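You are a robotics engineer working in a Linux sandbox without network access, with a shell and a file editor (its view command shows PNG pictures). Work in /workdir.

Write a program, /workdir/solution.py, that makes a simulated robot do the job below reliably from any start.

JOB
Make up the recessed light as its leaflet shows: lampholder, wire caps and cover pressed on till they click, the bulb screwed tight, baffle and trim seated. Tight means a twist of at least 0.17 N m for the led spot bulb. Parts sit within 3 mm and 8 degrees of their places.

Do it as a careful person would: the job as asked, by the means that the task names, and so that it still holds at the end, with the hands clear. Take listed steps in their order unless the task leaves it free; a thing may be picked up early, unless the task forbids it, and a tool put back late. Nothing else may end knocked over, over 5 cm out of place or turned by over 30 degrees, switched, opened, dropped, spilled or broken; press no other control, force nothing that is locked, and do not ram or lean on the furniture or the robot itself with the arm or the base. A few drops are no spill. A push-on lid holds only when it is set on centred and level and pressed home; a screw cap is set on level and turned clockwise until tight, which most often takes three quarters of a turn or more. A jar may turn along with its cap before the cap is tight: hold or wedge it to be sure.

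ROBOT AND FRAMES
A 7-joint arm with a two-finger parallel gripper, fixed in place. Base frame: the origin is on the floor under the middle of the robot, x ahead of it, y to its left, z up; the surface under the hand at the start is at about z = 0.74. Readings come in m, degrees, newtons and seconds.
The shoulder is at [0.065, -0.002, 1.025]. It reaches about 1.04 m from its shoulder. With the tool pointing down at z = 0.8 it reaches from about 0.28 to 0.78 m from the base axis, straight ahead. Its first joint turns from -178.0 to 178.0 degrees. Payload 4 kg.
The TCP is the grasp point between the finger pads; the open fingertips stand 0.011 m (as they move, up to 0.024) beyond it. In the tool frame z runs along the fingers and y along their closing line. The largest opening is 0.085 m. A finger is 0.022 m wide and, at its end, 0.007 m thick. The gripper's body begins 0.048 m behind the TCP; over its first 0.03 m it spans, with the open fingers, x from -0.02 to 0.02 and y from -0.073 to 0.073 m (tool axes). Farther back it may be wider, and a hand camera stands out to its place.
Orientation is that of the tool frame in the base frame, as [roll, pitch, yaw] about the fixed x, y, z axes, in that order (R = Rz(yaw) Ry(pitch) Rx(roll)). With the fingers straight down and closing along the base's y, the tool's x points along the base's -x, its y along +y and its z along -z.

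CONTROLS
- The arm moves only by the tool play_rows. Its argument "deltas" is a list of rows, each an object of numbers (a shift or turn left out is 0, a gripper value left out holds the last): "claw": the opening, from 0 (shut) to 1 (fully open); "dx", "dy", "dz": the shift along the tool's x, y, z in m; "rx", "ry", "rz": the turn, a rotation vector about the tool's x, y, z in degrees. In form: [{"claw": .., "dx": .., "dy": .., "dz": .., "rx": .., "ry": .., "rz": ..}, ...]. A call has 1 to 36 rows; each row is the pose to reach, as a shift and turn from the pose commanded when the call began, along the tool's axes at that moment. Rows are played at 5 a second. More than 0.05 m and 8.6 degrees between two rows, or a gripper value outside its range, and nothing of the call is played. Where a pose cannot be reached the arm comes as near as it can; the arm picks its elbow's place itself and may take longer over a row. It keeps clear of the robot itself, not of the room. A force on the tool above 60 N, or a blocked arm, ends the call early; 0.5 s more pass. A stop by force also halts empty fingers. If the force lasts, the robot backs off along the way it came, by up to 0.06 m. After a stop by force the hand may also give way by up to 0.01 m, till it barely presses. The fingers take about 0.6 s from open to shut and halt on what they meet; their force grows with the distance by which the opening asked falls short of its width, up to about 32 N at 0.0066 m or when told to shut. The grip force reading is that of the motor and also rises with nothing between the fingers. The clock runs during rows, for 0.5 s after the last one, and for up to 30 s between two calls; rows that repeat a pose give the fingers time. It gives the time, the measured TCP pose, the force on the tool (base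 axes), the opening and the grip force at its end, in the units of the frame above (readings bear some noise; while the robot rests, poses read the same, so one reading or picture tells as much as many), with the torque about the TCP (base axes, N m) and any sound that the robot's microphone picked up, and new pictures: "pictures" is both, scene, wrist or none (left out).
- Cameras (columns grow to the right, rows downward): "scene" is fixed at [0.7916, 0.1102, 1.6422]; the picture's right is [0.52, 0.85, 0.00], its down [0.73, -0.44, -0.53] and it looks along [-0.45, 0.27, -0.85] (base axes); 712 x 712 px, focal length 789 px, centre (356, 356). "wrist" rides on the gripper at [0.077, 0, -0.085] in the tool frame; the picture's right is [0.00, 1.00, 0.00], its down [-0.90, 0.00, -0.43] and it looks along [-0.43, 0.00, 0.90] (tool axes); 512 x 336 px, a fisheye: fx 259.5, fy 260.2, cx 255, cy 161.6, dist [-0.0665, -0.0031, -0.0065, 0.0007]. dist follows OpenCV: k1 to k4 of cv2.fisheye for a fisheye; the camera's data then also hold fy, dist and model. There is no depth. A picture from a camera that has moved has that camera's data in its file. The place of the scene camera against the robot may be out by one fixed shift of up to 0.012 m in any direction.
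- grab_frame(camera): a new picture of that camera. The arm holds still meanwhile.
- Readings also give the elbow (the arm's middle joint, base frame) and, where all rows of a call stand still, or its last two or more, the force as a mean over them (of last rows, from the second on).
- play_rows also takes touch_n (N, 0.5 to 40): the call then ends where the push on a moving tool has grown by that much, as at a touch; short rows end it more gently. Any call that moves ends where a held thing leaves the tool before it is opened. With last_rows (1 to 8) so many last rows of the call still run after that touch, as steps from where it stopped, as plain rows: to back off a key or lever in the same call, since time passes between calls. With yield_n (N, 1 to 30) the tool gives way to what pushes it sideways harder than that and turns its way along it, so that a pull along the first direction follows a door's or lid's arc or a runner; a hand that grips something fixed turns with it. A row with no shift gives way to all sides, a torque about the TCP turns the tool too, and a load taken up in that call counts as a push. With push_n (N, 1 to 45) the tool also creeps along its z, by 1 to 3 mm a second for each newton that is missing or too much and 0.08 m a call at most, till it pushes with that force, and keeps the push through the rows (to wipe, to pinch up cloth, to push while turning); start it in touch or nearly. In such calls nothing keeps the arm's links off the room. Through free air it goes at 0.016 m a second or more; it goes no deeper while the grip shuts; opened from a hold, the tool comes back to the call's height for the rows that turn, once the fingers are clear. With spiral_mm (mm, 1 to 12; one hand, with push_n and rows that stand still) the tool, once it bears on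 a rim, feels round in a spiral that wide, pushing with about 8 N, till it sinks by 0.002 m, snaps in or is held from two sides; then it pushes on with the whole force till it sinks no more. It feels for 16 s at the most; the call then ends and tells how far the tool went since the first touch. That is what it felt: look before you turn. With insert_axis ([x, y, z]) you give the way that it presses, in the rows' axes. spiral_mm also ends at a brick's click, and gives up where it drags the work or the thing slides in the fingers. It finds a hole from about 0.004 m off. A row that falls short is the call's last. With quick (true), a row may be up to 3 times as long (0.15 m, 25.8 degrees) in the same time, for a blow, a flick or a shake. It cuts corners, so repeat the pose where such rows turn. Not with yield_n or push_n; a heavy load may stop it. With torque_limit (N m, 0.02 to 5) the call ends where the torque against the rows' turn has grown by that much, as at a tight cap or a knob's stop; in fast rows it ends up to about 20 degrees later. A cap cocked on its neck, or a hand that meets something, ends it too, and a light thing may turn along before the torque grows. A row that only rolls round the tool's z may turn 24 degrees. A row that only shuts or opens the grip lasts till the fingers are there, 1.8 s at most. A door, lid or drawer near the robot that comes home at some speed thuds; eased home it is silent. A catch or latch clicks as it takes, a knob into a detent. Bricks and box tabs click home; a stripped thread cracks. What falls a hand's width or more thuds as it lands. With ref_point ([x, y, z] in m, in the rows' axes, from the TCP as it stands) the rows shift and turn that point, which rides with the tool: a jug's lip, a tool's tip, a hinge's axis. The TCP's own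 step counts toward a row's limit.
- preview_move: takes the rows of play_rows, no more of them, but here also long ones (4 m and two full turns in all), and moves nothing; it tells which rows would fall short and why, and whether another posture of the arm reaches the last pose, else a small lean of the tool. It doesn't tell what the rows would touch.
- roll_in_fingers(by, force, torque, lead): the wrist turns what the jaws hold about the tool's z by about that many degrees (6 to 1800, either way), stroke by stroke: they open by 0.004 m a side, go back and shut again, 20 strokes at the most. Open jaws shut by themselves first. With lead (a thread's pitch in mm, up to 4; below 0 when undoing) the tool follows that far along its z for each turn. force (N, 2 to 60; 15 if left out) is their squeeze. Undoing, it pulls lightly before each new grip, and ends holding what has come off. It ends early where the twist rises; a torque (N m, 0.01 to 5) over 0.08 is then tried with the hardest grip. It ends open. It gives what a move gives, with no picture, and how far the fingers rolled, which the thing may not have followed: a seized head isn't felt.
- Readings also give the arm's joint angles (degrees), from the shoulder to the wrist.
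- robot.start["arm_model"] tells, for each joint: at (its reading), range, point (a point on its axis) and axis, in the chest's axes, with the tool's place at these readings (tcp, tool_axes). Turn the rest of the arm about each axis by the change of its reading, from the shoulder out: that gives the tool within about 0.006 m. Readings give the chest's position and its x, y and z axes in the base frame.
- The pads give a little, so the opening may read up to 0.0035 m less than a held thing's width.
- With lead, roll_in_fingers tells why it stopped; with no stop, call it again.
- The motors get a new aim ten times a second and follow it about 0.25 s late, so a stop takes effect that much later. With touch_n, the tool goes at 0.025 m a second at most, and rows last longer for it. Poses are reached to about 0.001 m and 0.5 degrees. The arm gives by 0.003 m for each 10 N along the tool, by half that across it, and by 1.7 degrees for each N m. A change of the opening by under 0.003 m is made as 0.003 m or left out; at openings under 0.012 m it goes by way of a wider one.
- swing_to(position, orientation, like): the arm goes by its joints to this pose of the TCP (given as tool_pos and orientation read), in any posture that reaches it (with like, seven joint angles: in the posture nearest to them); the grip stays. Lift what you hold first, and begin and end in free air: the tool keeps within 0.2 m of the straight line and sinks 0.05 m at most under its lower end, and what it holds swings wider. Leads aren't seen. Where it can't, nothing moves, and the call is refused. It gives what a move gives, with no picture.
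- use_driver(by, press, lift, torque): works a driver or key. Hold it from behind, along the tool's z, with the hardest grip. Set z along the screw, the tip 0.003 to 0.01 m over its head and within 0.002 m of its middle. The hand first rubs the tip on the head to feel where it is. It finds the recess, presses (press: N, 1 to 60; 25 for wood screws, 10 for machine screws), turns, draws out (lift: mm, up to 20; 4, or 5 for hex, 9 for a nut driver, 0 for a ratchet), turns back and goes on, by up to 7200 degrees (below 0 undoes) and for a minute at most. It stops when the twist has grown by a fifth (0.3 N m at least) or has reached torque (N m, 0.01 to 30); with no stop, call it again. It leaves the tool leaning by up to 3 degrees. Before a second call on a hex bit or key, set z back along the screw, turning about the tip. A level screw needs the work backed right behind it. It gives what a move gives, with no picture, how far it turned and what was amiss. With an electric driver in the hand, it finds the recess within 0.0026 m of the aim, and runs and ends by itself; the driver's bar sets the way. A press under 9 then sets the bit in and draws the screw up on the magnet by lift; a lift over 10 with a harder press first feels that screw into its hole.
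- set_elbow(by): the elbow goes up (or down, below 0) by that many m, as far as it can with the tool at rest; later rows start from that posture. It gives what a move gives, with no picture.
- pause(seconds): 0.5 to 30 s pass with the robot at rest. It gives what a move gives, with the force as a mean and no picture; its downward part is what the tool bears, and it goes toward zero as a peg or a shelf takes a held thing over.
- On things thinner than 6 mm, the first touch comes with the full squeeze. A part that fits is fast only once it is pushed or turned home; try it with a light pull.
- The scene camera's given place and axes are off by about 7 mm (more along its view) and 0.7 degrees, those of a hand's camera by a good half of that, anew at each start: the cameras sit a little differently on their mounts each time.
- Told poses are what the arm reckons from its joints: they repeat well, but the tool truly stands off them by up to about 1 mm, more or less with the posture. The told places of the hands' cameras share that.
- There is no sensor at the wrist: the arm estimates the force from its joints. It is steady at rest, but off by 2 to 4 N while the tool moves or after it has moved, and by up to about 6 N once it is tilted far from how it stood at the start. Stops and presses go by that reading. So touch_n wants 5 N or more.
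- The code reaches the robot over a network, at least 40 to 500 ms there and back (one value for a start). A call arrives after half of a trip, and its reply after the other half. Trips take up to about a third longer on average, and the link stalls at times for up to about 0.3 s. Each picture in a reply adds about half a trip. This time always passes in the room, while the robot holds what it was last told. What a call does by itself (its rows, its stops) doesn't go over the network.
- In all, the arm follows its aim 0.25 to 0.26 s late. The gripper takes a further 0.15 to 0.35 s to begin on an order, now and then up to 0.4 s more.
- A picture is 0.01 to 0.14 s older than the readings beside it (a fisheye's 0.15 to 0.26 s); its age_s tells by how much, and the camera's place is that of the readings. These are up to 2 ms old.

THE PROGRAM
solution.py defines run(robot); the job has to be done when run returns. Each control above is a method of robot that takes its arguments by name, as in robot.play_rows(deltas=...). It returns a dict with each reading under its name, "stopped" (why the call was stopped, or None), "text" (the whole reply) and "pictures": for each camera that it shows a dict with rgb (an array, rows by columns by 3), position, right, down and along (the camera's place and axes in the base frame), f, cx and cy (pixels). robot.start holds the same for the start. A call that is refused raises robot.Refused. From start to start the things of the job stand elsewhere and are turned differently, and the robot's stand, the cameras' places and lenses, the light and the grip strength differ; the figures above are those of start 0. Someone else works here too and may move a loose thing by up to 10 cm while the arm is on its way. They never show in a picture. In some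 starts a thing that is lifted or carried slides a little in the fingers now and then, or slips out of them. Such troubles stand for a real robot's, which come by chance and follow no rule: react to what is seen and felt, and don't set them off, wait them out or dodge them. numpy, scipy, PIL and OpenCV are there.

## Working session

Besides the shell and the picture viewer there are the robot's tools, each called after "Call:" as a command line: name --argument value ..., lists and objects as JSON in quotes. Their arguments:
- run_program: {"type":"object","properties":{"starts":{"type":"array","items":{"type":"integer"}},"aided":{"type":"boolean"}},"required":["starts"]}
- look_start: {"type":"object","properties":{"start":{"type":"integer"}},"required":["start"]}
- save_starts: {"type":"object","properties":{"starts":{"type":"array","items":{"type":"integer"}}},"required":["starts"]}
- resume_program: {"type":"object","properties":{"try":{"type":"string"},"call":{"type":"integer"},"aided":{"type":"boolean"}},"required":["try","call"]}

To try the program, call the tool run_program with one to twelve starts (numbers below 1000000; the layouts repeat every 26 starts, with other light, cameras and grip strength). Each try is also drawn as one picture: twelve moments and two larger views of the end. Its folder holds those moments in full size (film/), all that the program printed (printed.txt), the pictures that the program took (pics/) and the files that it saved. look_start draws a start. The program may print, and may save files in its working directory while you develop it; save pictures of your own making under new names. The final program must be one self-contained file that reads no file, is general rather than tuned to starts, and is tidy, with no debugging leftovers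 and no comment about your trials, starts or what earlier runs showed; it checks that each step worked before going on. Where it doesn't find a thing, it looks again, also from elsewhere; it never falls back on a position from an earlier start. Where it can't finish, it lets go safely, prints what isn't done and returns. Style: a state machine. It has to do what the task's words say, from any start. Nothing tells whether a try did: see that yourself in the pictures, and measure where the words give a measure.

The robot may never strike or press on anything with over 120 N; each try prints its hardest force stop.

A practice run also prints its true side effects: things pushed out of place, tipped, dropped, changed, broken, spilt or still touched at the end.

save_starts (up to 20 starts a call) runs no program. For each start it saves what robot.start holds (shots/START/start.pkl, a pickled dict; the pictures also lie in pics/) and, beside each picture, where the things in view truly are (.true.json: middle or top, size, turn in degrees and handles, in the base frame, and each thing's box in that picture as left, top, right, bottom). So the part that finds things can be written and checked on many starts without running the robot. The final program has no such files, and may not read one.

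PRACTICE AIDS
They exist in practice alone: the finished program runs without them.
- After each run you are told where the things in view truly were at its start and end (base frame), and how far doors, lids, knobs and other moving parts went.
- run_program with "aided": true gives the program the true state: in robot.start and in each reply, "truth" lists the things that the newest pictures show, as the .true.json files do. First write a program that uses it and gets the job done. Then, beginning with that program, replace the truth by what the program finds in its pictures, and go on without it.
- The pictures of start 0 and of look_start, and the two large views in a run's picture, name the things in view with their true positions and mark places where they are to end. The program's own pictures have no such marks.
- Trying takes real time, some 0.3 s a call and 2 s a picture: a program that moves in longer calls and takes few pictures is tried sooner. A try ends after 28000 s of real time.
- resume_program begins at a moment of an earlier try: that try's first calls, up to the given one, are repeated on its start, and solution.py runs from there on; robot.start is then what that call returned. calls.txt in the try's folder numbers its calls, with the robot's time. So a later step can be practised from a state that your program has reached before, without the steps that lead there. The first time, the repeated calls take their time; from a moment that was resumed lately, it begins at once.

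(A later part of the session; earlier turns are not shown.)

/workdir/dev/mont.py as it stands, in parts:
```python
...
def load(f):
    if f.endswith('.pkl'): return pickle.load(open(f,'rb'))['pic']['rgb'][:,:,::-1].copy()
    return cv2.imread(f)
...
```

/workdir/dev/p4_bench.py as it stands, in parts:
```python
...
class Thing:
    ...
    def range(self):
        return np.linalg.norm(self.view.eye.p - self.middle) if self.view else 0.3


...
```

```bash
cd /workdir && cat dev/p2_view.py; cat dev/lg.sh dev/show.py dev/lib.py
```

```text
# ---------------------------------------------------------------- the hand

CAMERA_AT = np.array([0.077, 0.0, -0.085])
CAMERA_LEAN = 25.5
FULL_OPEN = 0.085


def fingertip(width):
    """How far the fingertips stand beyond the TCP at an opening."""
    return float(np.interp(width, [0.0, 0.02, 0.038, 0.05, 0.06, 0.07, 0.085],
                           [0.024, 0.0245, 0.0238, 0.0225, 0.0205, 0.0175, 0.011]))


def hand_boxes(width):
    """The gripper as boxes in the tool frame: (low corner, high corner) each."""
    half, tip = width / 2, fingertip(width)
    outer = np.interp(width, [0.0, 0.05, 0.085], [0.063, 0.069, 0.075])
    middle = (half + 0.027 + outer) / 2
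    finger = [((-0.011, half, tip - 0.038), (0.011, half + 0.007, tip)),
              ((-0.008, half + 0.007, tip - 0.042), (0.008, half + 0.013, tip - 0.007)),
              ((-0.016, half, tip - 0.055), (0.016, half + 0.027, tip - 0.040)),
              ((-0.020, max(half - 0.015, 0), tip - 0.072), (0.020, middle + 0.004, tip - 0.055)),
              ((-0.020, 0.0, -0.098), (0.020, outer, tip - 0.072))]
    mirrored = [((lo[0], -hi[1], lo[2]), (hi[0], -lo[1], hi[2])) for lo, hi in finger]
    body = [((-0.038, -0.038, -0.27), (0.038, 0.038, -0.103)),
            ((-0.057, -0.018, -0.125), (-0.03, 0.018, -0.083)),
            ((0.064, -0.014, -0.122), (0.099, 0.014, -0.088)),
            ((0.03, -0.047, -0.172), (0.082, 0.047, -0.14))]
    return np.array(finger + mirrored + body)


# ---------------------------------------------------------------- pictures

class View:
    """One picture of the hand camera. `mount` is the turn and shift that corrects its told pose."""

    def __init__(self, picture, tool, width, mount):
        self.rgb = picture["rgb"].astype(np.float32)
        u, _, vt = np.linalg.svd(np.column_stack([picture[k] for k in ("right", "down", "along")]))
        self.told = Pose(np.array(picture["position"]), u @ vt)
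        self.focal = np.array([picture["f"], picture["fy"]])
        self.centre = np.array([picture["cx"], picture["cy"]])
        self.dist = np.array(picture["dist"])
        self.tool, self.width = tool, width
        self.remount(mount)
        self.table = self.table_colour()
        red, green, blue = cv2.split(self.rgb / self.table)
        self.channels = {"red": red, "blue": blue, "light": (red + green + blue) / 3, "warm": red - blue,
                         "orange": red - (green + blue) / 2, "yellow": green - blue}

    def remount(self, mount):
        self.eye = self.told @ Pose(mount[3:], turn(mount[:3]))

    def table_colour(self):
        """The bare wood's colour in this picture, which all colours are compared with."""
        pixels = np.mgrid[4:self.rgb.shape[1]:6, 4:self.rgb.shape[0]:6].reshape(2, -1).T
        colours = self.rgb[pixels[:, 1], pixels[:, 0]] + 1
        red, green, blue = colours.T
        wood = (red > 1.08 * blue) & (red < 2.1 * blue) & (red < 1.45 * green) & (red > 80)
        if wood.sum() < 50:
            return np.array([190, 160, 130], np.float32)
        wood &= green >= np.percentile(green[wood], 40)
        return np.median(colours[wood], axis=0)

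    def bend(self, theta):
        return theta * np.polyval([*self.dist[::-1], 1.0], theta ** 2)

    def project(self, points):
        c = (points - self.eye.p) @ self.eye.R
        r = np.maximum(np.hypot(c[..., 0], c[..., 1]), 1e-9)
        theta = np.minimum(np.arctan2(r, c[..., 2]), 1.3)
        return c[..., :2] * (self.bend(theta) / r)[..., None] * self.focal + self.centre

    def sample(self, channel, pixels):
        pixels = pixels.astype(np.float32)
        flat = pixels.reshape(-1, pixels.shape[-2], 2)
        values = cv2.remap(self.channels[channel], flat, None, cv2.INTER_LINEAR, borderMode=cv2.BORDER_REPLICATE)
        return values.reshape(pixels.shape[:-1])

    def read(self, channel, points):
        return self.sample(channel, self.project(points))

    def shows(self, points, slack=0.003):
        """Which points lie in the picture with no part of the gripper in front of them."""
        pixels = self.project(points)
        height, width = self.rgb.shape[:2]
        seen = ((pixels[..., 1] > 3) & (pixels[..., 1] < height - 12)
                & (np.linalg.norm(pixels - self.centre, axis=-1) < width / 2 - 10))
        into_tool = self.tool.inverse()
        eye = into_tool(self.eye.p).astype(np.float32)
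        ray = (into_tool(points[seen]) - eye + 1e-9).astype(np.float32)
        free = np.ones(len(ray), bool)
        for low, high in hand_boxes(self.width)[:10].astype(np.float32):
            a, b = (low - slack - eye) / ray, (high + slack - eye) / ray
            enter, leave = np.minimum(a, b).max(1), np.maximum(a, b).min(1)
            free &= (enter > leave) | (enter > 1)
        seen[seen] = free
        return seen


def viewpoint(target, distance, yaw, pitch=0.0, aim=12.0):
    """The tool pose that shows a target at a distance, `aim` degrees above the picture's middle."""
    R = tool_down(yaw, pitch)
    a = np.radians(CAMERA_LEAN - aim)
    return Pose(target - R @ (CAMERA_AT + distance * np.array([-np.sin(a), 0, np.cos(a)])), R)


# ---------------------------------------------------------------- shapes and their fit to pictures

def circle(radius, z, n=48):
    return radius * heading(np.arange(n) * 360 / n) + z * UP


def lathe(*profile):
    return np.vstack([circle(radius, z) for radius, z in profile])


def rectangle(hx, hy, z, x=0.0):
    return np.array([[x - hx, -hy, z], [x + hx, -hy, z], [x + hx, hy, z], [x - hx, hy, z]])


def block(hx, hy, height):
    return np.vstack([rectangle(hx, hy, 0), rectangle(hx, hy, height)])


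# The outline of the convex hull of `points`. `inside` is +1 where the channel is higher inside it, 0 if either.
# An edge with `facing` is flat and shows from that side of the shape (+1: its top) only.
# Where it runs into the outline of the points `joins`, it is left out.
Edge = namedtuple("Edge", "points channel inside facing samples joins", defaults=(0, 48, None))


class Shape:
    """A thing's edges, with the origin in the middle of the end that goes down.

    `rings` is what a round thing puts in the way when upright: (radius, top, wall or 0) each."""

    def __init__(self, name, height, edges, hull=None, rings=(), count=1):
        self.name, self.height, self.edges, self.rings, self.count = name, height, edges, rings, count
        self.hull = edges[0].points if hull is None else hull
        self.middle = UP * height / 2
        self.radius = np.linalg.norm(self.hull[:, :2], axis=1).max()


def outline(edge, eye):
    """Evenly spread points of an edge as seen from the eye, and a step along the edge at each."""
    along = unit(edge.points.mean(0) - eye)
    if edge.facing and along[2] * edge.facing > -0.15:
        return None
    across = unit(np.cross(along, np.eye(3)[np.argmin(np.abs(along))]))
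    plane = np.column_stack([across, np.cross(along, across)])

    def flatten(points):
        return ((points - eye) @ plane / np.maximum((points - eye) @ along, 1e-3)[:, None]).astype(np.float32)

    flat = flatten(edge.points)
    order = cv2.convexHull(flat, returnPoints=False)[:, 0]
    order = np.r_[order, order[0]]
    length = np.r_[0, np.cumsum(np.linalg.norm(np.diff(flat[order], axis=0), axis=1))]
    at = (np.arange(edge.samples) + 0.5) / edge.samples * length[-1]
    points, ahead = (np.column_stack([np.interp(s, length, c) for c in edge.points[order].T])
                     for s in (at, at + length[-1] * 1e-3))
    if edge.joins is not None:
        other = cv2.convexHull(flatten(edge.joins))
        free = np.array([cv2.pointPolygonTest(other, tuple(p), True) < -0.004 for p in flatten(points)])
        points, ahead = points[free], ahead[free]
    return (points, ahead - points) if len(points) > 3 else None


Match = namedtuple("Match", "view points pixels normals found")


def match_edges(shape, pose, view, reach, slack):
    """For each visible point on the shape's edges, the best picture edge within `reach` pixels."""
    parts = []
    steps = np.arange(-reach - 2, reach + 2.01, 0.5)
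    for edge in shape.edges:
        seen = outline(edge, pose.inverse()(view.eye.p))
        if seen is None:
            continue
        points, step = seen
        pixels = view.project(pose(points))
        tangent = unit(view.project(pose(points + step)) - pixels)
        normals = tangent[:, ::-1] * (1, -1)
        normals *= np.sign((normals * (pixels - view.project(pose(edge.points.mean(0))))).sum(1))[:, None]
        grid = pixels[:, None] + steps[:, None] * normals[:, None]
        profile = np.mean([view.sample(edge.channel, grid + k * tangent[:, None]) for k in (-1, 0, 1)], axis=0)
        light = view.sample("light", grid).mean(1, keepdims=True)
        slope = -2 * gaussian_filter1d(profile, 1.4, axis=1, order=1) / (light + 0.15)
        slope = slope * edge.inside if edge.inside else np.abs(slope)
        best = 4 + np.argmax((slope * (1 - 0.4 * (steps / reach) ** 2))[:, 4:-4], axis=1)
        rows = np.arange(len(best))
        for _ in range(2):
            best += np.argmax([slope[rows, best + k] for k in (-1, 0, 1)], axis=0) - 1
        before, peak, after = (slope[rows, best + k] for k in (-1, 0, 1))
        offset = steps[best] + 0.25 * np.clip((before - after) / np.minimum(before - 2 * peak + after, -1e-9), -1, 1)
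        found = (peak > 0.025) & (peak >= before) & (peak >= after)
        keep = view.shows(pose(points), slack)
        parts.append([a[keep] for a in (points, pixels + offset[:, None] * normals, normals, found)])
    return Match(view, *(np.concatenate(column) for column in zip(*parts))) if parts else None


def misses(matches, pose):
    """How many pixels each matched picture edge lies off the shape's edge."""
    return np.concatenate([((m.view.project(pose(m.points)) - m.pixels) * m.normals).sum(1) for m in matches])


def solve(residuals, x, weights, scale):
    """A few robust Gauss-Newton steps, with a pull of the unknowns (in units of their spread) to zero."""
    for _ in range(2):
        r = residuals(x)
        J = np.column_stack([(residuals(x + 1e-3 * e) - r) / 1e-3 for e in np.eye(len(x))])
        for _ in range(3):
            w = weights / (1 + (r / scale) ** 2)
            dx = -np.linalg.solve(J.T @ (J * w[:, None]) + np.eye(len(x)), J.T @ (w * r) + x)
            x, r = x + dx, r + J @ dx
    return x


ON_TABLE = (0.05, 0.05, 0, 0, 0, 60)
LEANING = (0.02, 0.02, 0.01, 15, 15, 15)
Fit = namedtuple("Fit", "pose quality")


def fit(shape, guess, views, spread=ON_TABLE, frame=None, reaches=(6, 3, 2), slack=0.003):
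    """Moves a shape onto its edges in the views. `spread`: how far it may shift and turn in `frame`.

    The quality is the share of its visible edge that the pictures bear out."""
    spread = np.array(spread, float)
    pivot, axes = level(guess(shape.middle)) if frame is None else frame
    if shape.rings:
        spread[3:] *= np.abs(guess.axis @ axes) < 0.9
    free = spread > 0

    def moved(x):
        change = np.zeros(6)
        change[free] = x * spread[free]
        return guess.turned(turn(axes @ change[3:]), pivot).shifted(axes @ change[:3])

    x = np.zeros(free.sum())
    for reach in reaches:
        matches = [m for m in (match_edges(shape, moved(x), view, reach, slack) for view in views) if m]
        found = np.concatenate([m.found for m in matches] + [np.zeros(0, bool)])
        if found.sum() < 10:
            return Fit(guess, 0.0)
        x = solve(lambda x: misses(matches, moved(x)), x, found * 1.0, max(0.6, reach / 4))
    tolerance = 0.8 + 0.1 / np.linalg.norm(views[0].eye.p - pivot)
    borne_out = found & (np.abs(misses(matches, moved(x))) < tolerance)
    return Fit(moved(x), borne_out.sum() / max(len(found), 0.5 * sum(e.samples for e in shape.edges)))


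def fit_with_mount(shape, guess, views):
    """Fits a fixed, level shape to several views together with the camera's place on the hand."""
    spread = np.array([0.6, 0.6, 0.6, 0.005, 0.005, 0.005, 0.05, 0.05, 20])

    def moved(x):
        change = x * spread
        for view in views:
            view.remount(change[:6])
        return guess.turned(turn(UP * change[8]), guess.p).shifted([change[6], change[7], 0])

    x = np.zeros(9)
    for reach in (16, 12, 8, 5, 3, 2, 2):
        matches = [m for m in (match_edges(shape, moved(x), view, reach, 0.003) for view in views) if m]
        found = np.concatenate([m.found for m in matches])
        x = solve(lambda x: misses(matches, moved(x)), x, found * 0.5, max(0.6, reach / 4))
    quality = np.mean(found & (np.abs(misses(matches, moved(x))) < 1.0))
    return Fit(moved(x), quality), (x * spread)[:6]


# ---------------------------------------------------------------- the things of the job (m)

# The housing's frame: on the table under the can's middle, x toward the splice box.
PLATE_TOP, CAN_FLOOR, SEAT_TOP, CAN_TOP, CAN_BORE = 0.019, 0.022, 0.0305, 0.090, 0.063
BOX_AT, BOX_TOP, BOX_HX, BOX_HY = 0.1185, 0.063, 0.025, 0.053
WIRE_PITCH, WIRE_TIP = 0.033, 0.051

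HOUSING = Shape("housing", 0.0, [Edge(circle(CAN_BORE, CAN_TOP, 120), "light", -1, 1, 96),
                                 Edge(rectangle(BOX_HX, BOX_HY, BOX_TOP, BOX_AT), "light", -1, 1, 80),
                                 Edge(circle(0.0236, SEAT_TOP), "light", 1, 1, 32)])
STAND = Shape("stand", 0.020, [Edge(block(0.028, 0.028, 0.020), "yellow", 1),
                               Edge(circle(0.0138, 0.020), "red", -1, 1)])
HOLDER = Shape("lampholder", 0.038, [Edge(lathe((0.019, 0), (0.019, 0.038)), "blue", 1),
                                     Edge(circle(0.0134, 0.038), "blue", -1, 1)], rings=[(0.019, 0.038, 0)])
BULB_RISE = 16
BULB_BASE = lathe((0.011, 0), (0.013, 0.002), (0.013, 0.023))
BULB_BODY = lathe((0.013, 0.023), (0.0253, 0.047), (0.0253, 0.064), (0.024, 0.066))
BULB_FACE = Edge(circle(0.021, 0.066), "yellow", 1, 1, 32)
BULB = Shape("bulb", 0.066, [Edge(BULB_BODY, "blue", 1, 0, 64), BULB_FACE],
             np.vstack([BULB_BASE, BULB_BODY]), rings=[(0.0253, 0.066, 0)])
HELD_BULB = Shape("bulb", 0.066, [Edge(BULB_BODY, "light", 0, 0, 64, BULB_BASE),
                                  Edge(BULB_BASE, "light", 0, 0, 40, BULB_BODY), BULB_FACE], rings=BULB.rings)
CAP = Shape("wire cap", 0.019, [Edge(lathe((0.0064, 0), (0.007, 0.0008), (0.007, 0.0175), (0.006, 0.019)), "orange", 1)],
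            rings=[(0.007, 0.019, 0)], count=3)
COVER = Shape("cover", 0.011, [Edge(block(0.058, 0.030, 0.011), "red", -1, 0, 64),
                               Edge(rectangle(0.0083, 0.0185, 0.011), "yellow", 1, 1, 32)],
              np.mgrid[-0.058:0.058:9j, -0.03:0.03:5j, 0:0.011:2j].reshape(3, -1).T)
BAFFLE = Shape("baffle", 0.037, [Edge(lathe((0.035, 0), (0.067, 0.0215), (0.067, 0.0235), (0.063, 0.037)), "red", -1, 0, 72),
                                 Edge(circle(0.0333, 0.001), "red", 1, 1)],
               rings=[(0.067, 0.024, 0.008), (0.063, 0.037, 0.004), (0.06, 0.014, 0.027)])
TRIM = Shape("trim", 0.018, [Edge(lathe((0.0753, 0.0075), (0.0753, 0.0175)), "blue", 1, 0, 72),
                             Edge(circle(0.0524, 0.018), "blue", -1, 1, 56)],
             lathe((0.058, 0), (0.075, 0.0075), (0.075, 0.018)), rings=[(0.075, 0.018, 0.0225)])
# The leaflet's frame: on the table under the middle of its front edge, y toward its back.
LEAFLET_SLOPE = 0.5
LEAFLET = Shape("leaflet", 0.265, [], np.array([[x, z * LEAFLET_SLOPE, z] for x in (-0.21, 0.21) for z in (0, 0.265)]))
# lg.sh rundir-prefix [pattern]: notes of a run
for d in /workdir/runs/$1; do echo "# $d"
grep -E "^(##|====)" $d/log.txt | grep -v "## pic" | sed 's/true-est/T/; s/^## //; s/  */ /g; s/\(\.[0-9][0-9]\)[0-9][0-9]\b/\1/g' | awk '/^====/{st=$2"/"$3; next}{print st": "$0}' | grep -E "${2:-.}" | cut -c1-${3:-150}; done
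import sys; sys.path.insert(0,'/workdir/dev')
from lib import *
# show.py cols scale half run/start:n,n ...  : draws held/target part
SH={s.name.split()[-1]:s for s in FINDERS}
cols=int(sys.argv[1]); sc=float(sys.argv[2]); half=int(sys.argv[3]); ims=[]
for a in sys.argv[4:]:
  r,ns=a.split(':'); r,s=r.split('/'); run=f'/workdir/runs/{int(r):03d}_start{s}'
  for n in ns.split(','):
    f=glob.glob(f'{run}/v{int(n):03d}_*.pkl')[0]; v=loadv(f); d=v.d; sh=SH.get(v.name.split('_')[1])
    pose=v.tool@Pose(*d['grip']) if d['grip'] else Pose(*d['thing']) if d['thing'] else None
    im=draw(v,[(sh,pose)] if pose and sh and not os.environ.get('BARE') else [],sc,0.8,(pose(sh.middle),half) if half and pose else None)
    cv2.putText(im,f'{r}/{s} '+v.name[:-4],(3,14),0,0.45,(255,255,0),1); ims.append(im)
while len(ims)%cols: ims.append(ims[0]*0)
cv2.imwrite('/tmp/m.png',np.vstack([np.hstack(ims[k:k+cols]) for k in range(0,len(ims),cols)]))
import pickle,glob,sys,os,time
_D=os.path.dirname(os.path.abspath(__file__))
for _f in ('p1_geom.py','p2_view.py','p2b_find.py','p3_arm.py','p4_bench.py'): exec(compile(open(f'{_D}/{_f}').read(),f'{_D}/{_f}','exec'))
from mont import mont
np.set_printoptions(precision=4,suppress=True,linewidth=160)
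def loadv(f,mount=None):
    d=pickle.load(open(f,'rb')); v=View(d['pic'],Pose(d['p'],d['R']),d.get('width',0.085),d.get('mount',np.zeros(6)) if mount is None else mount); v.d=d; v.name=os.path.basename(f); return v
def startv(i):
    s=pickle.load(open(f'/workdir/shots/{i}/start.pkl','rb'))
    return View(s['pictures']['wrist'],Pose(np.array(s['tool_pos']),Rotation.from_euler('xyz',s['orientation'],degrees=True).as_matrix()),0.085,np.zeros(6))
def bgr(v,gamma=1): return (255*(np.clip(v.rgb,0,255)/255)**gamma).astype(np.uint8)[:,:,::-1].copy()
def draw(v,items,sc=1,gamma=0.8,crop=None):
    im=cv2.resize(bgr(v,gamma),None,fx=sc,fy=sc,interpolation=cv2.INTER_CUBIC)
    for it in items:
        sh,pose=it[:2]; col=it[3] if len(it)>3 else (0,255,0)
        for e in sh.edges:
            o=outline(e,pose.inverse()(v.eye.p))
            if o is None: continue
            for p,s in zip(v.project(pose(o[0])),v.shows(pose(o[0]),0)):
                q=((p+.5)*sc-.5).round().astype(int); cv2.rectangle(im,tuple(q),tuple(q+(sc>1.5)),col if s else (0,0,255),-1)
        if len(it)>2 and it[2]: cv2.putText(im,it[2],tuple((v.project(pose.p)*sc).astype(int)),0,0.45,(255,0,0),1)
    if crop is not None:
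        c=(v.project(crop[0])*sc).astype(int); h=crop[1]
        im=cv2.getRectSubPix(im,(2*h,2*h),(float(c[0]),float(c[1])))
    return im

def LOG(*a): pass
def NOTE(*a): pass
class FakeRobot:
    def __init__(s,i): s.start=pickle.load(open(f'/workdir/shots/{i}/start.pkl','rb'))
```

```bash
cd /workdir && grep -i "leant" runs/03[3]_start*/log.txt runs/02[78]_start*/log.txt| cut -c1-330; echo; grep -n "stops so far: 1" runs/033_start30/log.txt | head -1 | cut -c1-500; for s in 39 21 34 40 20; do head -3 runs/033_start$s/log.txt | cut -c1-300; done; python3 - <<'E'
import pickle,numpy as np
for i in range(26):
    s=pickle.load(open(f'/workdir/shots/{i}/start.pkl','rb'))
    print(i,s['tool_pos'],s['joint angles'],s['elbow'],s['chest position'])
E
```

```text
runs/033_start21/log.txt:t: 5.7 | p: [0.1638 0.6384 1.0901] | o: [179.8 -25.5 80.9] | force: [0.7 0.3 -1.0] | torque: [0.09 0.07 0.01] | width: 0.0853 | q: [80.7 28.4 -0.1 66.2 0.2 59.9 0.0] | the forearm leant on something up to 55 N | hardest press of base trunk or arm so far: 53 N
runs/028_start34/log.txt:t: 1.9 | p: [0.0549 0.4289 1.0707] | o: [178.1 -0.3 170.8] | force: [0.9 2.3 -0.5] | torque: [-0.25 0.1 0.02] | width: 0.0851 | q: [91.0 14.9 0.6 84.4 -0.1 78.7 80.4] | the forearm leant on something up to 24 N | stops so far: 1 | stopped: the arm was blocked (forearm on the robot's body)
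runs/028_start34/log.txt:t: 3.7 | p: [0.0323 0.4086 1.0617] | o: [-178.8 -3.5 173.7] | force: [0.3 0.5 -0.1] | torque: [-0.03 0.1 0.02] | width: 0.0851 | q: [90.8 14.4 -0.1 86.9 -3.7 79.4 83.5] | the forearm leant on something up to 40 N | hardest press of base trunk or arm so far: 37 N | stops so far: 2 | stopped: the arm was b
runs/028_start34/log.txt:t: 6.1 | p: [0.048 0.421 1.0562] | o: [178.2 -3.9 155.6] | force: [1.3 1.4 -1.8] | torque: [-0.16 0.16 0.08] | width: 0.0851 | q: [90.8 13.3 1.9 89.5 -3.4 74.1 67.4] | the forearm leant on something up to 67 N | hardest press of base trunk or arm so far: 67 N | stops so far: 3 | stopped: the arm was bloc
runs/028_start34/log.txt:t: 10.5 | p: [0.1039 0.4648 1.0903] | o: [179.9 -25.6 84.9] | force: [0.0 0.9 -1.4] | torque: [-0.09 -0.03 0.0] | width: 0.0851 | q: [92.3 3.6 8.5 100.3 -1.1 50.6 1.5] | the forearm leant on something up to 54 N | hardest press of base trunk or arm so far: 67 N | stops so far: 3

451:t: 678.3 | p: [0.531 0.3487 0.8234] | o: [-179.5 -0.2 -45.0] | force: [-0.6 -1.9 1.6] | torque: [0.12 0.12 0.04] | width: 0.0 | q: [39.8 49.0 6.5 73.5 -5.8 57.3 -77.5] | heard: snap | stops so far: 1 the hardest at 60 N | stopped in row 3: the force on the tool passed its limit at 60 N (the readings are from after the stop)
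t: 0.0 | p: [-0.003 0.3761 1.0704] | o: [-180.0 0.0 -180.0] | force: [0.0 0.0 0.0] | torque: [0.0 0.0 0.0] | width: 0.0853 | q: [97.1 10.0 -2.7 90.8 0.5 79.1 80.2]
==== lampholder survey
t: 1.5 | p: [-0.013 0.3864 1.0687] | o: [178.7 -3.0 176.5] | force: [-1.0 -0.4 -1.5] | torque: [0.15 0.03 0.08] | width: 0.0853 | q: [96.2 10.3 -2.7 91.0 -2.2 76.9 78.1] | stops so far: 1 | stopped: the arm was blocked (arm near the robot's body)
t: 0.0 | p: [0.098 0.3634 1.1127] | o: [-179.9 0.0 179.9] | force: [0.0 0.0 0.0] | torque: [0.0 0.0 0.0] | width: 0.0853 | q: [82.6 7.2 -1.5 86.5 0.2 86.4 95.8]
==== lampholder survey
t: 5.7 | p: [0.1638 0.6384 1.0901] | o: [179.8 -25.5 80.9] | force: [0.7 0.3 -1.0] | torque: [0.09 0.07 0.01] | width: 0.0853 | q: [80.7 28.4 -0.1 66.2 0.2 59.9 0.0] | the forearm leant on something up to 55 N | hardest press of base trunk or arm so far: 53 N
t: 0.0 | p: [0.0487 0.423 1.0749] | o: [180.0 0.0 -180.0] | force: [0.0 0.0 0.0] | torque: [0.0 0.0 0.0] | width: 0.0851 | q: [91.0 15.5 -0.4 82.9 0.1 81.7 88.6]
==== lampholder survey
t: 5.4 | p: [0.1203 0.6441 1.0903] | o: [179.9 -25.5 84.7] | force: [-1.0 1.7 -1.0] | torque: [-0.12 -0.05 -0.01] | width: 0.0851 | q: [84.3 28.5 -0.5 66.1 0.4 60.0 -0.2]
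t: 0.0 | p: [0.1069 0.3606 1.1238] | o: [180.0 0.0 180.0] | force: [0.0 0.0 0.0] | torque: [0.0 0.0 0.0] | width: 0.0853 | q: [81.8 6.8 -0.7 85.0 0.1 88.3 97.6]
==== lampholder survey
t: 5.7 | p: [0.1693 0.638 1.0897] | o: [179.7 -25.5 80.5] | force: [-1.1 -1.2 2.9] | torque: [-0.09 -0.21 -0.05] | width: 0.0853 | q: [79.8 28.5 -0.9 66.2 0.8 59.8 -0.2]
t: 0.0 | p: [-0.0276 0.3755 1.0538] | o: [-180.0 0.0 -180.0] | force: [0.0 0.0 0.0] | torque: [0.0 0.0 0.0] | width: 0.0852 | q: [87.4 12.0 -19.3 92.3 4.0 76.3 72.7]
==== lampholder survey
t: 4.7 | p: [0.0934 0.6455 1.0898] | o: [-180.0 -25.5 86.9] | force: [1.2 -1.0 0.6] | torque: [0.11 0.08 0.03] | width: 0.0852 | q: [87.9 28.4 1.6 66.4 -1.1 59.8 0.7]
0 [0.2263, 0.3768, 1.0163] [64.6, 15.9, -1.8, 93.4, 0.5, 70.7, 113.4] [0.1139, 0.1021, 1.4291] [0.0, -0.0, 1.0248]
1 [0.4548, 0.0692, 1.0697] [-26.1, 18.6, -49.6, 86.6, 14.3, 81.3, 155.8] [0.1732, -0.0641, 1.4248] [-0.0001, -0.0, 1.0249]
2 [0.4587, 0.2919, 1.0509] [30.3, 26.2, -9.6, 72.0, 4.2, 82.0, 140.4] [0.222, 0.0881, 1.4031] [-0.0001, -0.0001, 1.0248]
3 [0.4356, 0.1328, 1.0676] [-22.2, 21.5, -59.5, 87.1, 18.6, 82.1, 141.9] [0.195, -0.064, 1.418] [-0.0001, -0.0, 1.0248]
4 [0.2697, 0.3724, 1.035] [60.3, 17.1, -0.3, 88.0, 0.1, 74.8, 119.5] [0.1259, 0.1049, 1.4271] [0.0001, -0.0001, 1.0248]
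5 [0.4418, 0.3164, 1.0502] [36.1, 26.2, -5.7, 71.8, 2.6, 82.1, 138.4] [0.2132, 0.1053, 1.402] [0.0002, 0.0001, 1.0249]
6 [0.4591, 0.0266, 1.0358] [-39.9, 25.1, -64.0, 91.4, 22.9, 78.0, 153.3] [0.1869, -0.118, 1.408] [0.0001, -0.0001, 1.025]
7 [0.4202, 0.1868, 1.1151] [4.2, 15.0, -31.3, 78.6, 7.7, 88.5, 145.2] [0.166, 0.001, 1.432] [-0.0001, 0.0, 1.0249]
8 [0.356, 0.2905, 1.0497] [39.8, 15.2, -5.8, 88.1, 1.5, 76.7, 134.2] [0.148, 0.0658, 1.4312] [-0.0001, 0.0001, 1.0247]
9 [0.1206, 0.3564, 1.0802] [79.5, 7.1, -0.8, 92.6, 0.1, 80.3, 99.7] [0.0751, 0.0499, 1.442] [0.0001, 0.0001, 1.0248]
10 [0.2419, 0.3911, 1.0453] [65.0, 17.3, 0.2, 85.9, -0.1, 76.8, 115.2] [0.1179, 0.111, 1.427] [0.0, -0.0, 1.0248]
11 [0.3826, 0.2592, 1.1252] [37.1, 13.7, -2.1, 76.1, 0.5, 90.2, 140.9] [0.143, 0.056, 1.434] [-0.0002, -0.0001, 1.0247]
12 [0.4633, -0.0069, 1.1044] [-48.6, 32.5, -83.9, 80.2, 32.5, 94.9, 149.0] [0.198, -0.173, 1.3829] [-0.0, -0.0001, 1.0249]
13 [0.2406, 0.3916, 1.0711] [64.4, 16.7, -0.9, 82.0, 0.2, 81.4, 114.7] [0.1169, 0.1059, 1.428] [0.0, -0.0001, 1.0247]
14 [0.0085, 0.459, 1.0205] [95.9, 22.3, -0.7, 83.2, 0.3, 74.6, 83.4] [0.049, 0.16, 1.4139] [-0.0, 0.0003, 1.0248]
15 [0.204, -0.3706, 1.0707] [-68.8, 12.2, 0.1, 88.1, 0.0, 79.8, -111.0] [0.087, -0.0849, 1.436] [-0.0, 0.0001, 1.0247]
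16 [0.0617, 0.3715, 1.1098] [89.5, 7.9, -0.1, 86.2, 0.0, 85.9, 90.4] [0.0659, 0.0581, 1.442] [-0.0, 0.0, 1.0248]
17 [0.3632, 0.2818, 1.0308] [36.8, 15.9, -7.8, 90.8, 2.2, 73.4, 135.0] [0.1549, 0.0641, 1.4299] [0.0, -0.0001, 1.0248]
18 [0.4516, 0.0884, 1.105] [-32.1, 24.4, -69.2, 80.5, 22.7, 90.3, 144.8] [0.198, -0.098, 1.41] [0.0001, 0.0, 1.0248]
19 [0.493, 0.1562, 1.0283] [-10.8, 29.6, -50.0, 81.4, 22.6, 79.4, 140.4] [0.2582, -0.046, 1.3931] [0.0002, 0.0001, 1.0247]
20 [-0.0276, 0.3755, 1.0538] [87.4, 12.0, -19.3, 92.3, 4.0, 76.3, 72.7] [0.0701, 0.085, 1.4369] [-0.0, 0.0, 1.025]
21 [0.098, 0.3634, 1.1127] [82.6, 7.2, -1.5, 86.5, 0.2, 86.4, 95.8] [0.0719, 0.051, 1.4419] [-0.0003, -0.0001, 1.0247]
22 [0.2794, 0.3649, 1.0942] [58.8, 15.5, 0.1, 79.3, -0.1, 85.2, 121.2] [0.123, 0.093, 1.4301] [-0.0001, -0.0, 1.025]
23 [0.4482, 0.3067, 1.0397] [34.9, 26.3, -5.3, 73.6, 2.4, 80.2, 139.9] [0.2148, 0.102, 1.4019] [-0.0001, 0.0001, 1.0247]
24 [0.2718, 0.321, 1.0174] [55.9, 12.4, -0.6, 98.0, 0.1, 69.7, 123.3] [0.115, 0.0709, 1.4359] [0.0001, -0.0001, 1.0248]
25 [0.5066, 0.0983, 1.0535] [-23.8, 33.1, -63.8, 78.2, 29.5, 86.2, 142.0] [0.262, -0.0989, 1.3801] [0.0, -0.0001, 1.0247]
```

View /workdir/runs/033_start39/film.png

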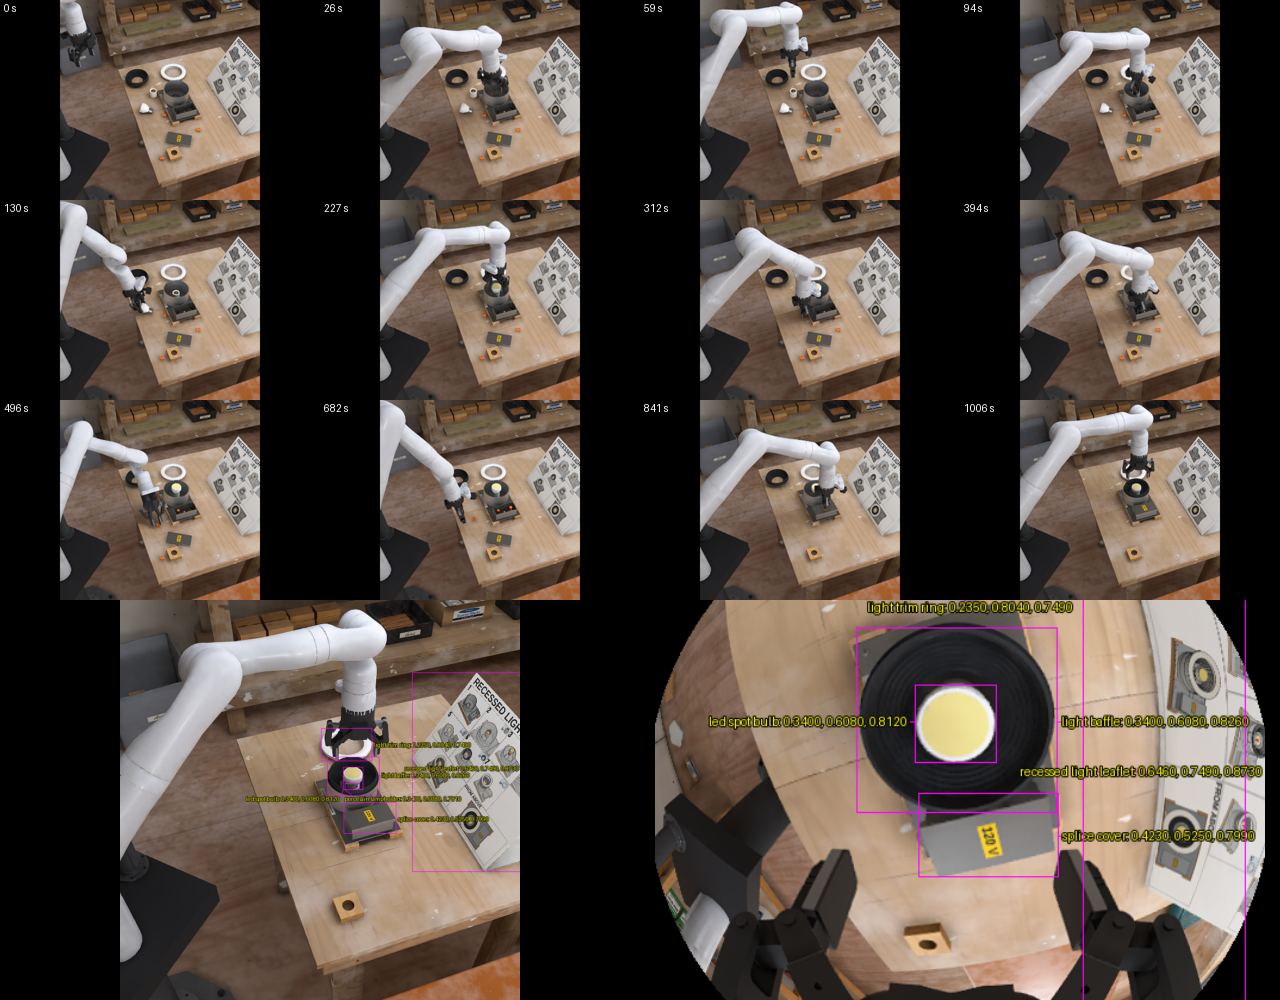

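```bash
cd /workdir && sed -n 440,456p runs/033_start30/log.txt | cut -c1-260; echo; sed -n 30,66p runs/033_start21/log.txt | sed 's/| hardest.*//' | cut -c1-220; sh dev/lg.sh "033*" "cover/(insert|carry)" 120 | head -90
```

```text
t: 664.5 | p: [0.5294 0.3478 0.8438] | o: [-179.8 -0.3 -45.0] | force: [1.0 -0.3 0.1] | torque: [0.09 0.18 -0.11] | width: 0.0177 | q: [39.9 47.4 6.5 72.5 -5.3 60.1 -77.9]
t: 665.6 | p: [0.5286 0.3481 0.8512] | o: [-179.8 -0.3 -45.0] | force: [1.3 -0.5 -0.5] | torque: [0.18 0.23 0.06] | width: 0.0177 | q: [40.0 46.9 6.6 72.1 -5.2 61.2 -78.0]
==== cap press
t: 666.9 | p: [0.5296 0.3475 0.8687] | o: [179.8 0.1 -45.0] | force: [1.5 0.0 0.4] | torque: [0.07 0.23 0.12] | width: 0.0177 | q: [39.7 46.0 6.6 70.3 -5.3 64.2 -77.8]
t: 668.2 | p: [0.5295 0.3477 0.8685] | o: [179.8 0.1 -45.0] | force: [1.4 0.0 0.3] | torque: [0.06 0.22 0.12] | width: 0.0 | q: [39.7 46.0 6.6 70.3 -5.3 64.2 -77.8]
t: 670.7 | p: [0.5292 0.3478 0.831] | o: [179.8 0.1 -45.0] | force: [0.5 0.3 0.5] | torque: [0.04 0.09 0.02] | width: 0.0 | q: [39.7 48.6 6.4 72.5 -5.6 59.4 -77.5]
t: 672.6 | p: [0.5287 0.3478 0.8245] | o: [-179.8 0.1 -44.9] | force: [1.1 -0.2 1.6] | torque: [0.12 0.32 0.04] | width: 0.0 | q: [39.6 48.8 6.3 73.5 -5.8 57.8 -77.4] | stopped in row 6: TOUCH
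t: 674.2 | p: [0.5292 0.3482 0.8244] | o: [-179.7 0.1 -45.0] | force: [-0.4 -1.5 7.7] | torque: [0.1 0.33 0.05] | width: 0.0 | q: [39.6 48.9 6.3 73.5 -5.8 57.7 -77.4]
## proud 0.9000 0
t: 677.0 | p: [0.5299 0.3485 0.8236] | o: [-179.4 0.1 -44.9] | force: [-2.9 -3.1 19.4] | torque: [0.08 0.46 0.03] | width: 0.0 | q: [39.6 48.9 6.3 73.7 -5.9 57.3 -77.2]
## pressed 20 0
t: 678.3 | p: [0.531 0.3487 0.8234] | o: [-179.5 -0.2 -45.0] | force: [-0.6 -1.9 1.6] | torque: [0.12 0.12 0.04] | width: 0.0 | q: [39.8 49.0 6.5 73.5 -5.8 57.3 -77.5] | heard: snap | stops so far: 1 the hardest at 60 N | stopped in row 3: the force on the too
## pressed 32 1
t: 680.2 | p: [0.5312 0.3487 0.8678] | o: [-179.4 -0.1 -45.0] | force: [0.6 -1.0 -0.1] | torque: [0.33 0.2 -0.03] | width: 0.0 | q: [39.9 45.7 6.8 71.0 -5.5 62.9 -77.6] | stops so far: 1 the hardest at 60 N
==== cap advance
==== cover locate
t: 681.9 | p: [0.5312 0.3487 0.8677] | o: [-179.4 -0.1 -45.0] | force: [0.7 -1.1 0.0] | torque: [0.34 0.2 -0.04] | width: 0.0851 | q: [39.9 45.8 6.8 71.0 -5.5 62.9 -77.6] | stops so far: 1 the hardest at 60 N

==== lampholder pick
t: 49.6 | p: [0.4427 0.4054 0.8261] | o: [-179.9 2.2 -44.8] | force: [1.8 0.9 0.8] | torque: [0.03 0.32 -0.08] | width: 0.0853 | q: [64.9 49.4 36.5 81.0 -33.8 60.7 -65.9] 
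## pic v010_lampholder_pick.pkl
## pre q 0.8229 [-0.9126  0.6037  0.    ] true-est [0.4 0.7 1.7] tilt 0/2.2 dyaw -99
t: 51.5 | p: [0.4428 0.4053 0.8264] | o: [-179.8 2.2 -44.8] | force: [1.8 0.8 0.8] | torque: [0.04 0.31 -0.07] | width: 0.054 | q: [64.9 49.4 36.4 81.0 -33.8 60.6 -65.8] 
t: 54.5 | p: [0.4431 0.4054 0.7805] | o: [-179.9 2.2 -45.3] | force: [1.9 0.5 2.1] | torque: [0.02 0.48 -0.05] | width: 0.054 | q: [63.9 53.1 34.3 82.6 -36.0 55.5 -64.5] 
t: 56.5 | p: [0.4431 0.4055 0.7806] | o: [-179.9 2.2 -45.2] | force: [1.9 0.3 2.2] | torque: [0.03 0.49 -0.05] | width: 0.0375 | q: [63.9 53.1 34.3 82.6 -36.0 55.5 -64.5] 
## pic v011_lampholder_pick.pkl
## grip q 0.7838 moved [ 1.2248  0.3801 -0.9821] 2.8663 true-est [-0.8  1.1  1.7] tilt 0/2.2 dyaw -54
==== lampholder carry
## way 18 0.1011
t: 62.0 | p: [0.3395 0.6062 0.8353] | o: [179.9 0.1 -0.3] | force: [3.3 -1.1 1.0] | torque: [0.22 0.45 -0.02] | width: 0.0367 | q: [74.0 61.5 26.5 46.5 -23.9 76.1 -54.8] 
## pic v012_lampholder_carry.pkl
## grip q 0.3377 moved [-2.3428  0.3919  3.2463] 5.7213 true-est [  6.2   0.8 -11. ] tilt 3/0.1 dyaw -47
## swung q 0.8732 74.3935
## slid 31.9 mm 74.4 deg true-est [ 17.4   1.  -11.4] tilt 3/74.5 dyaw -47
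## !! FAULT the lampholder has turned too far in the fingers
==== lampholder recover
t: 64.1 | p: [0.3406 0.6058 0.8441] | o: [179.9 0.1 -0.3] | force: [-1.0 -0.3 0.0] | torque: [-0.02 -0.08 -0.09] | width: 0.0367 | q: [73.8 61.1 26.6 45.7 -23.7 77.3 -55.0] 
## pic v013_lampholder_recover.pkl
## grip q 0.8194 moved [-0.0411 -0.1409 -1.0859] 0.2156 true-est [ 17.3   1.4 -11.2] tilt 3/74.5 dyaw -47
==== lampholder carry
## way 16 0.1015
t: 69.5 | p: [0.4481 0.382 0.7964] | o: [179.7 16.2 -80.3] | force: [-3.3 3.4 9.8] | torque: [-0.07 0.47 0.0] | width: 0.0367 | q: [56.0 47.2 32.6 95.1 -53.8 50.0 -75.4] 
## pic v014_lampholder_carry.pkl
## grip q 0.7571 moved [-0.1289 -0.4834 -3.9326] 4.3078 true-est [  3.  -13.5 -15.4] tilt 12/90.6 dyaw -47
## slid 4.0 mm 4.3 deg true-est [  2.6 -13.7 -18. ] tilt 12/94.9 dyaw -47
## way 3 0.0195
t: 71.7 | p: [0.4494 0.3835 0.7948] | o: [-179.6 11.9 -80.7] | force: [-3.8 6.2 19.6] | torque: [0.13 0.43 -0.04] | width: 0.0367 | q: [60.0 48.4 35.7 93.0 -50.0 50.6 -81.4] 
## pic v015_lampholder_carry.pkl
## grip q 0.7286 moved [ 0.024   0.019  -0.0334] 0.9769 true-est [  1.7 -15.  -16.2] tilt 7/90.6 dyaw -47
==== lampholder set_down
t: 73.4 | p: [0.4511 0.377 0.7873] | o: [-179.8 11.3 -80.7] | force: [-0.7 8.7 16.4] | torque: [-0.41 0.19 0.04] | width: 0.0367 | q: [59.4 48.9 35.4 93.4 -50.1 50.0 -80.7] 
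## landed 10.5188
t: 75.0 | p: [0.4505 0.373 0.7876] | o: [-180.0 10.8 -80.8] | force: [2.1 4.6 4.6] | torque: [-0.18 0.25 0.01] | width: 0.0367 | q: [59.5 48.8 35.7 93.6 -49.5 50.2 -81.0] 
t: 76.8 | p: [0.4509 0.3731 0.7875] | o: [180.0 10.8 -80.9] | force: [0.7 1.7 2.7] | torque: [-0.17 0.07 0.0] | width: 0.0473 | q: [59.5 48.9 35.7 93.6 -49.5 50.2 -81.1] 
t: 78.8 | p: [0.449 0.3728 0.8302] | o: [179.6 10.2 -80.5] | force: [1.9 0.5 -1.3] | torque: [0.03 0.23 0.01] | width: 0.0473 | q: [61.1 45.3 38.3 91.4 -45.0 55.6 -85.2] 
# /workdir/runs/033_start17
cover/carry: way 19 0.09
cover/carry: grip q 0.64 moved [ 0. -0.623 -0.71] 0.00 T [-0.1 0.7 0.5] tilt 0/0.2 dyaw 90
cover/carry: swung q 0.87 1.28
cover/insert: landed 0.70
cover/insert: pushed 0.20
# /workdir/runs/033_start18
cover/carry: way 10 0.09
cover/carry: grip q 0.73 moved [-0. -0.28 -0.07] 0.00 T [ 0.6 -0.3 -0.1] tilt 0/0.0 dyaw -90
cover/insert: landed 8.20
cover/insert: pushed 7.10
cover/insert: grip q 0.65 moved [-0. -0.19 -0.56] 0.00 T [ 0.8 -0.4 0.9] tilt 2/0.4 dyaw -90
cover/insert: !! spiral 7.10
cover/insert: spiralled 0.64
# /workdir/runs/033_start19
cover/carry: way 16 0.09
cover/carry: grip q 0.62 moved [ 0. -0.10 -0.28] 0.00 T [-0.5 -0. -0.5] tilt 1/0.2 dyaw -91
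cover/carry: swung q 0.67 2.26
cover/insert: landed 8.61
cover/insert: pushed 8.41
cover/insert: grip q 0.66 moved [-0. -0.19 -0.09 ] 0.00 T [-1. -0.1 -0.4] tilt 0/0.4 dyaw -90
cover/insert: !! spiral 8.41
cover/insert: spiralled 1.98
# /workdir/runs/033_start20
cover/carry: way 13 0.07
cover/carry: grip q 0.85 moved [ 0. 0.348 -0.13] 0.00 T [-0.5 -0.4 -0.2] tilt 0/0.3 dyaw -90
cover/insert: landed 1.10
cover/insert: pushed 0.72
# /workdir/runs/033_start21
cover/carry: way 17 0.07
cover/carry: grip q 0.79 moved [-0. 0.16 -0.317 ] 0.00 T [0.1 0.6 1.7] tilt 2/0.1 dyaw 89
cover/insert: landed -1.00
cover/insert: pushed -1.30
# /workdir/runs/033_start24
cover/carry: way 12 0.09
cover/carry: grip q 0.58 moved [-0. 0.09 0.25] 0.00 T [-0.6 1.2 -0.4] tilt 0/0.2 dyaw 90
cover/carry: swung q 0.74 0.76
cover/insert: landed 1.00
cover/insert: pushed 0.80
# /workdir/runs/033_start27
cover/carry: way 9 0.09
cover/carry: grip q 0.68 moved [ 0. -0.06 0.59] 0.00 T [-0.2 -0.7 -0. ] tilt 0/0.1 dyaw -90
cover/carry: swung q 0.89 0.86
cover/insert: landed 8.10
cover/insert: pushed 4.10
cover/insert: grip q 0.52 moved [-0. -0.37 -3.15] 0.00 T [-1.1 -1.1 1.9] tilt 4/0.4 dyaw -90
cover/insert: slid 3.2 mm 0.0 deg T [-0.8 -1.4 -1.3] tilt 4/0.4 dyaw -90
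cover/insert: !! spiral 7.25
cover/insert: spiralled 0.86
# /workdir/runs/033_start30
cover/carry: way 19 0.09
cover/carry: grip q 0.70 moved [-0. -0.10 0.09] 0.00 T [ 0.8 0.7 -0.5] tilt 0/0.2 dyaw -89
cover/insert: landed 1.19
cover/insert: pushed 0.80
# /workdir/runs/033_start33
cover/carry: way 15 0.07
cover/carry: grip q 0.78 moved [-0. -0.22 -0.21] 0.00 T [ 0.7 0.8 -0.3] tilt 0/0.3 dyaw -90
cover/insert: landed 8.55
cover/insert: pushed 8.05
cover/insert: grip q 0.62 moved [-0. -0.167 -0.54] 0.00 T [ 1.2 0.6 -0.1] tilt 1/0.6 dyaw -90
cover/insert: !! spiral 8.05
cover/insert: spiralled 1.38
# /workdir/runs/033_start34
cover/carry: way 10 0.09
cover/carry: grip q 0.57 moved [-0. -0.33 -0.28] 0.00 T [ 0.1 -0.9 0.4] tilt 1/0.4 dyaw -90
cover/carry: swung q 0.87 0.63
cover/insert: landed 0.90
cover/insert: pushed 0.50
# /workdir/runs/033_start39
cover/carry: way 10 0.07
cover/carry: grip q 0.59 moved [0. 0.21 2.92] 0.00 T [ 0.2 0.4 -2.5] tilt 4/0.1 dyaw -90
cover/carry: swung q 0.80 3.36
cover/carry: slid 2.9 mm 0.0 deg T [0. 0.5 0.4] tilt 4/0.1 dyaw -90
cover/carry: way 2 0.07
cover/carry: grip q 0.47 moved [ 0. -0.02 0.37] 0.00 T [ 0.2 0.3 -0.2] tilt 4/0.3 dyaw -90
cover/carry: swung q 0.75 4.88
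cover/insert: landed -1.22
cover/insert: pushed -3.33
# /workdir/runs/033_start40
cover/carry: way 8 0.07
cover/carry: grip q 0.66 moved [-0. -0.32 -0.29] 0.00 T [-0. 0.5 0.3] tilt 0/0.2 dyaw -90
cover/carry: swung q 0.83 2.44
cover/insert: landed 0.85
cover/insert: pushed 0.45
```

```bash
cd /workdir && python3 dev/show.py 3 2 170 33/21:10,11,12,13,14,15 && ls runs/033_start21/v01[0-5]*
```

```text
runs/033_start21/v010_lampholder_pick.pkl
runs/033_start21/v011_lampholder_pick.pkl
runs/033_start21/v012_lampholder_carry.pkl
runs/033_start21/v013_lampholder_recover.pkl
runs/033_start21/v014_lampholder_carry.pkl
runs/033_start21/v015_lampholder_carry.pkl
```

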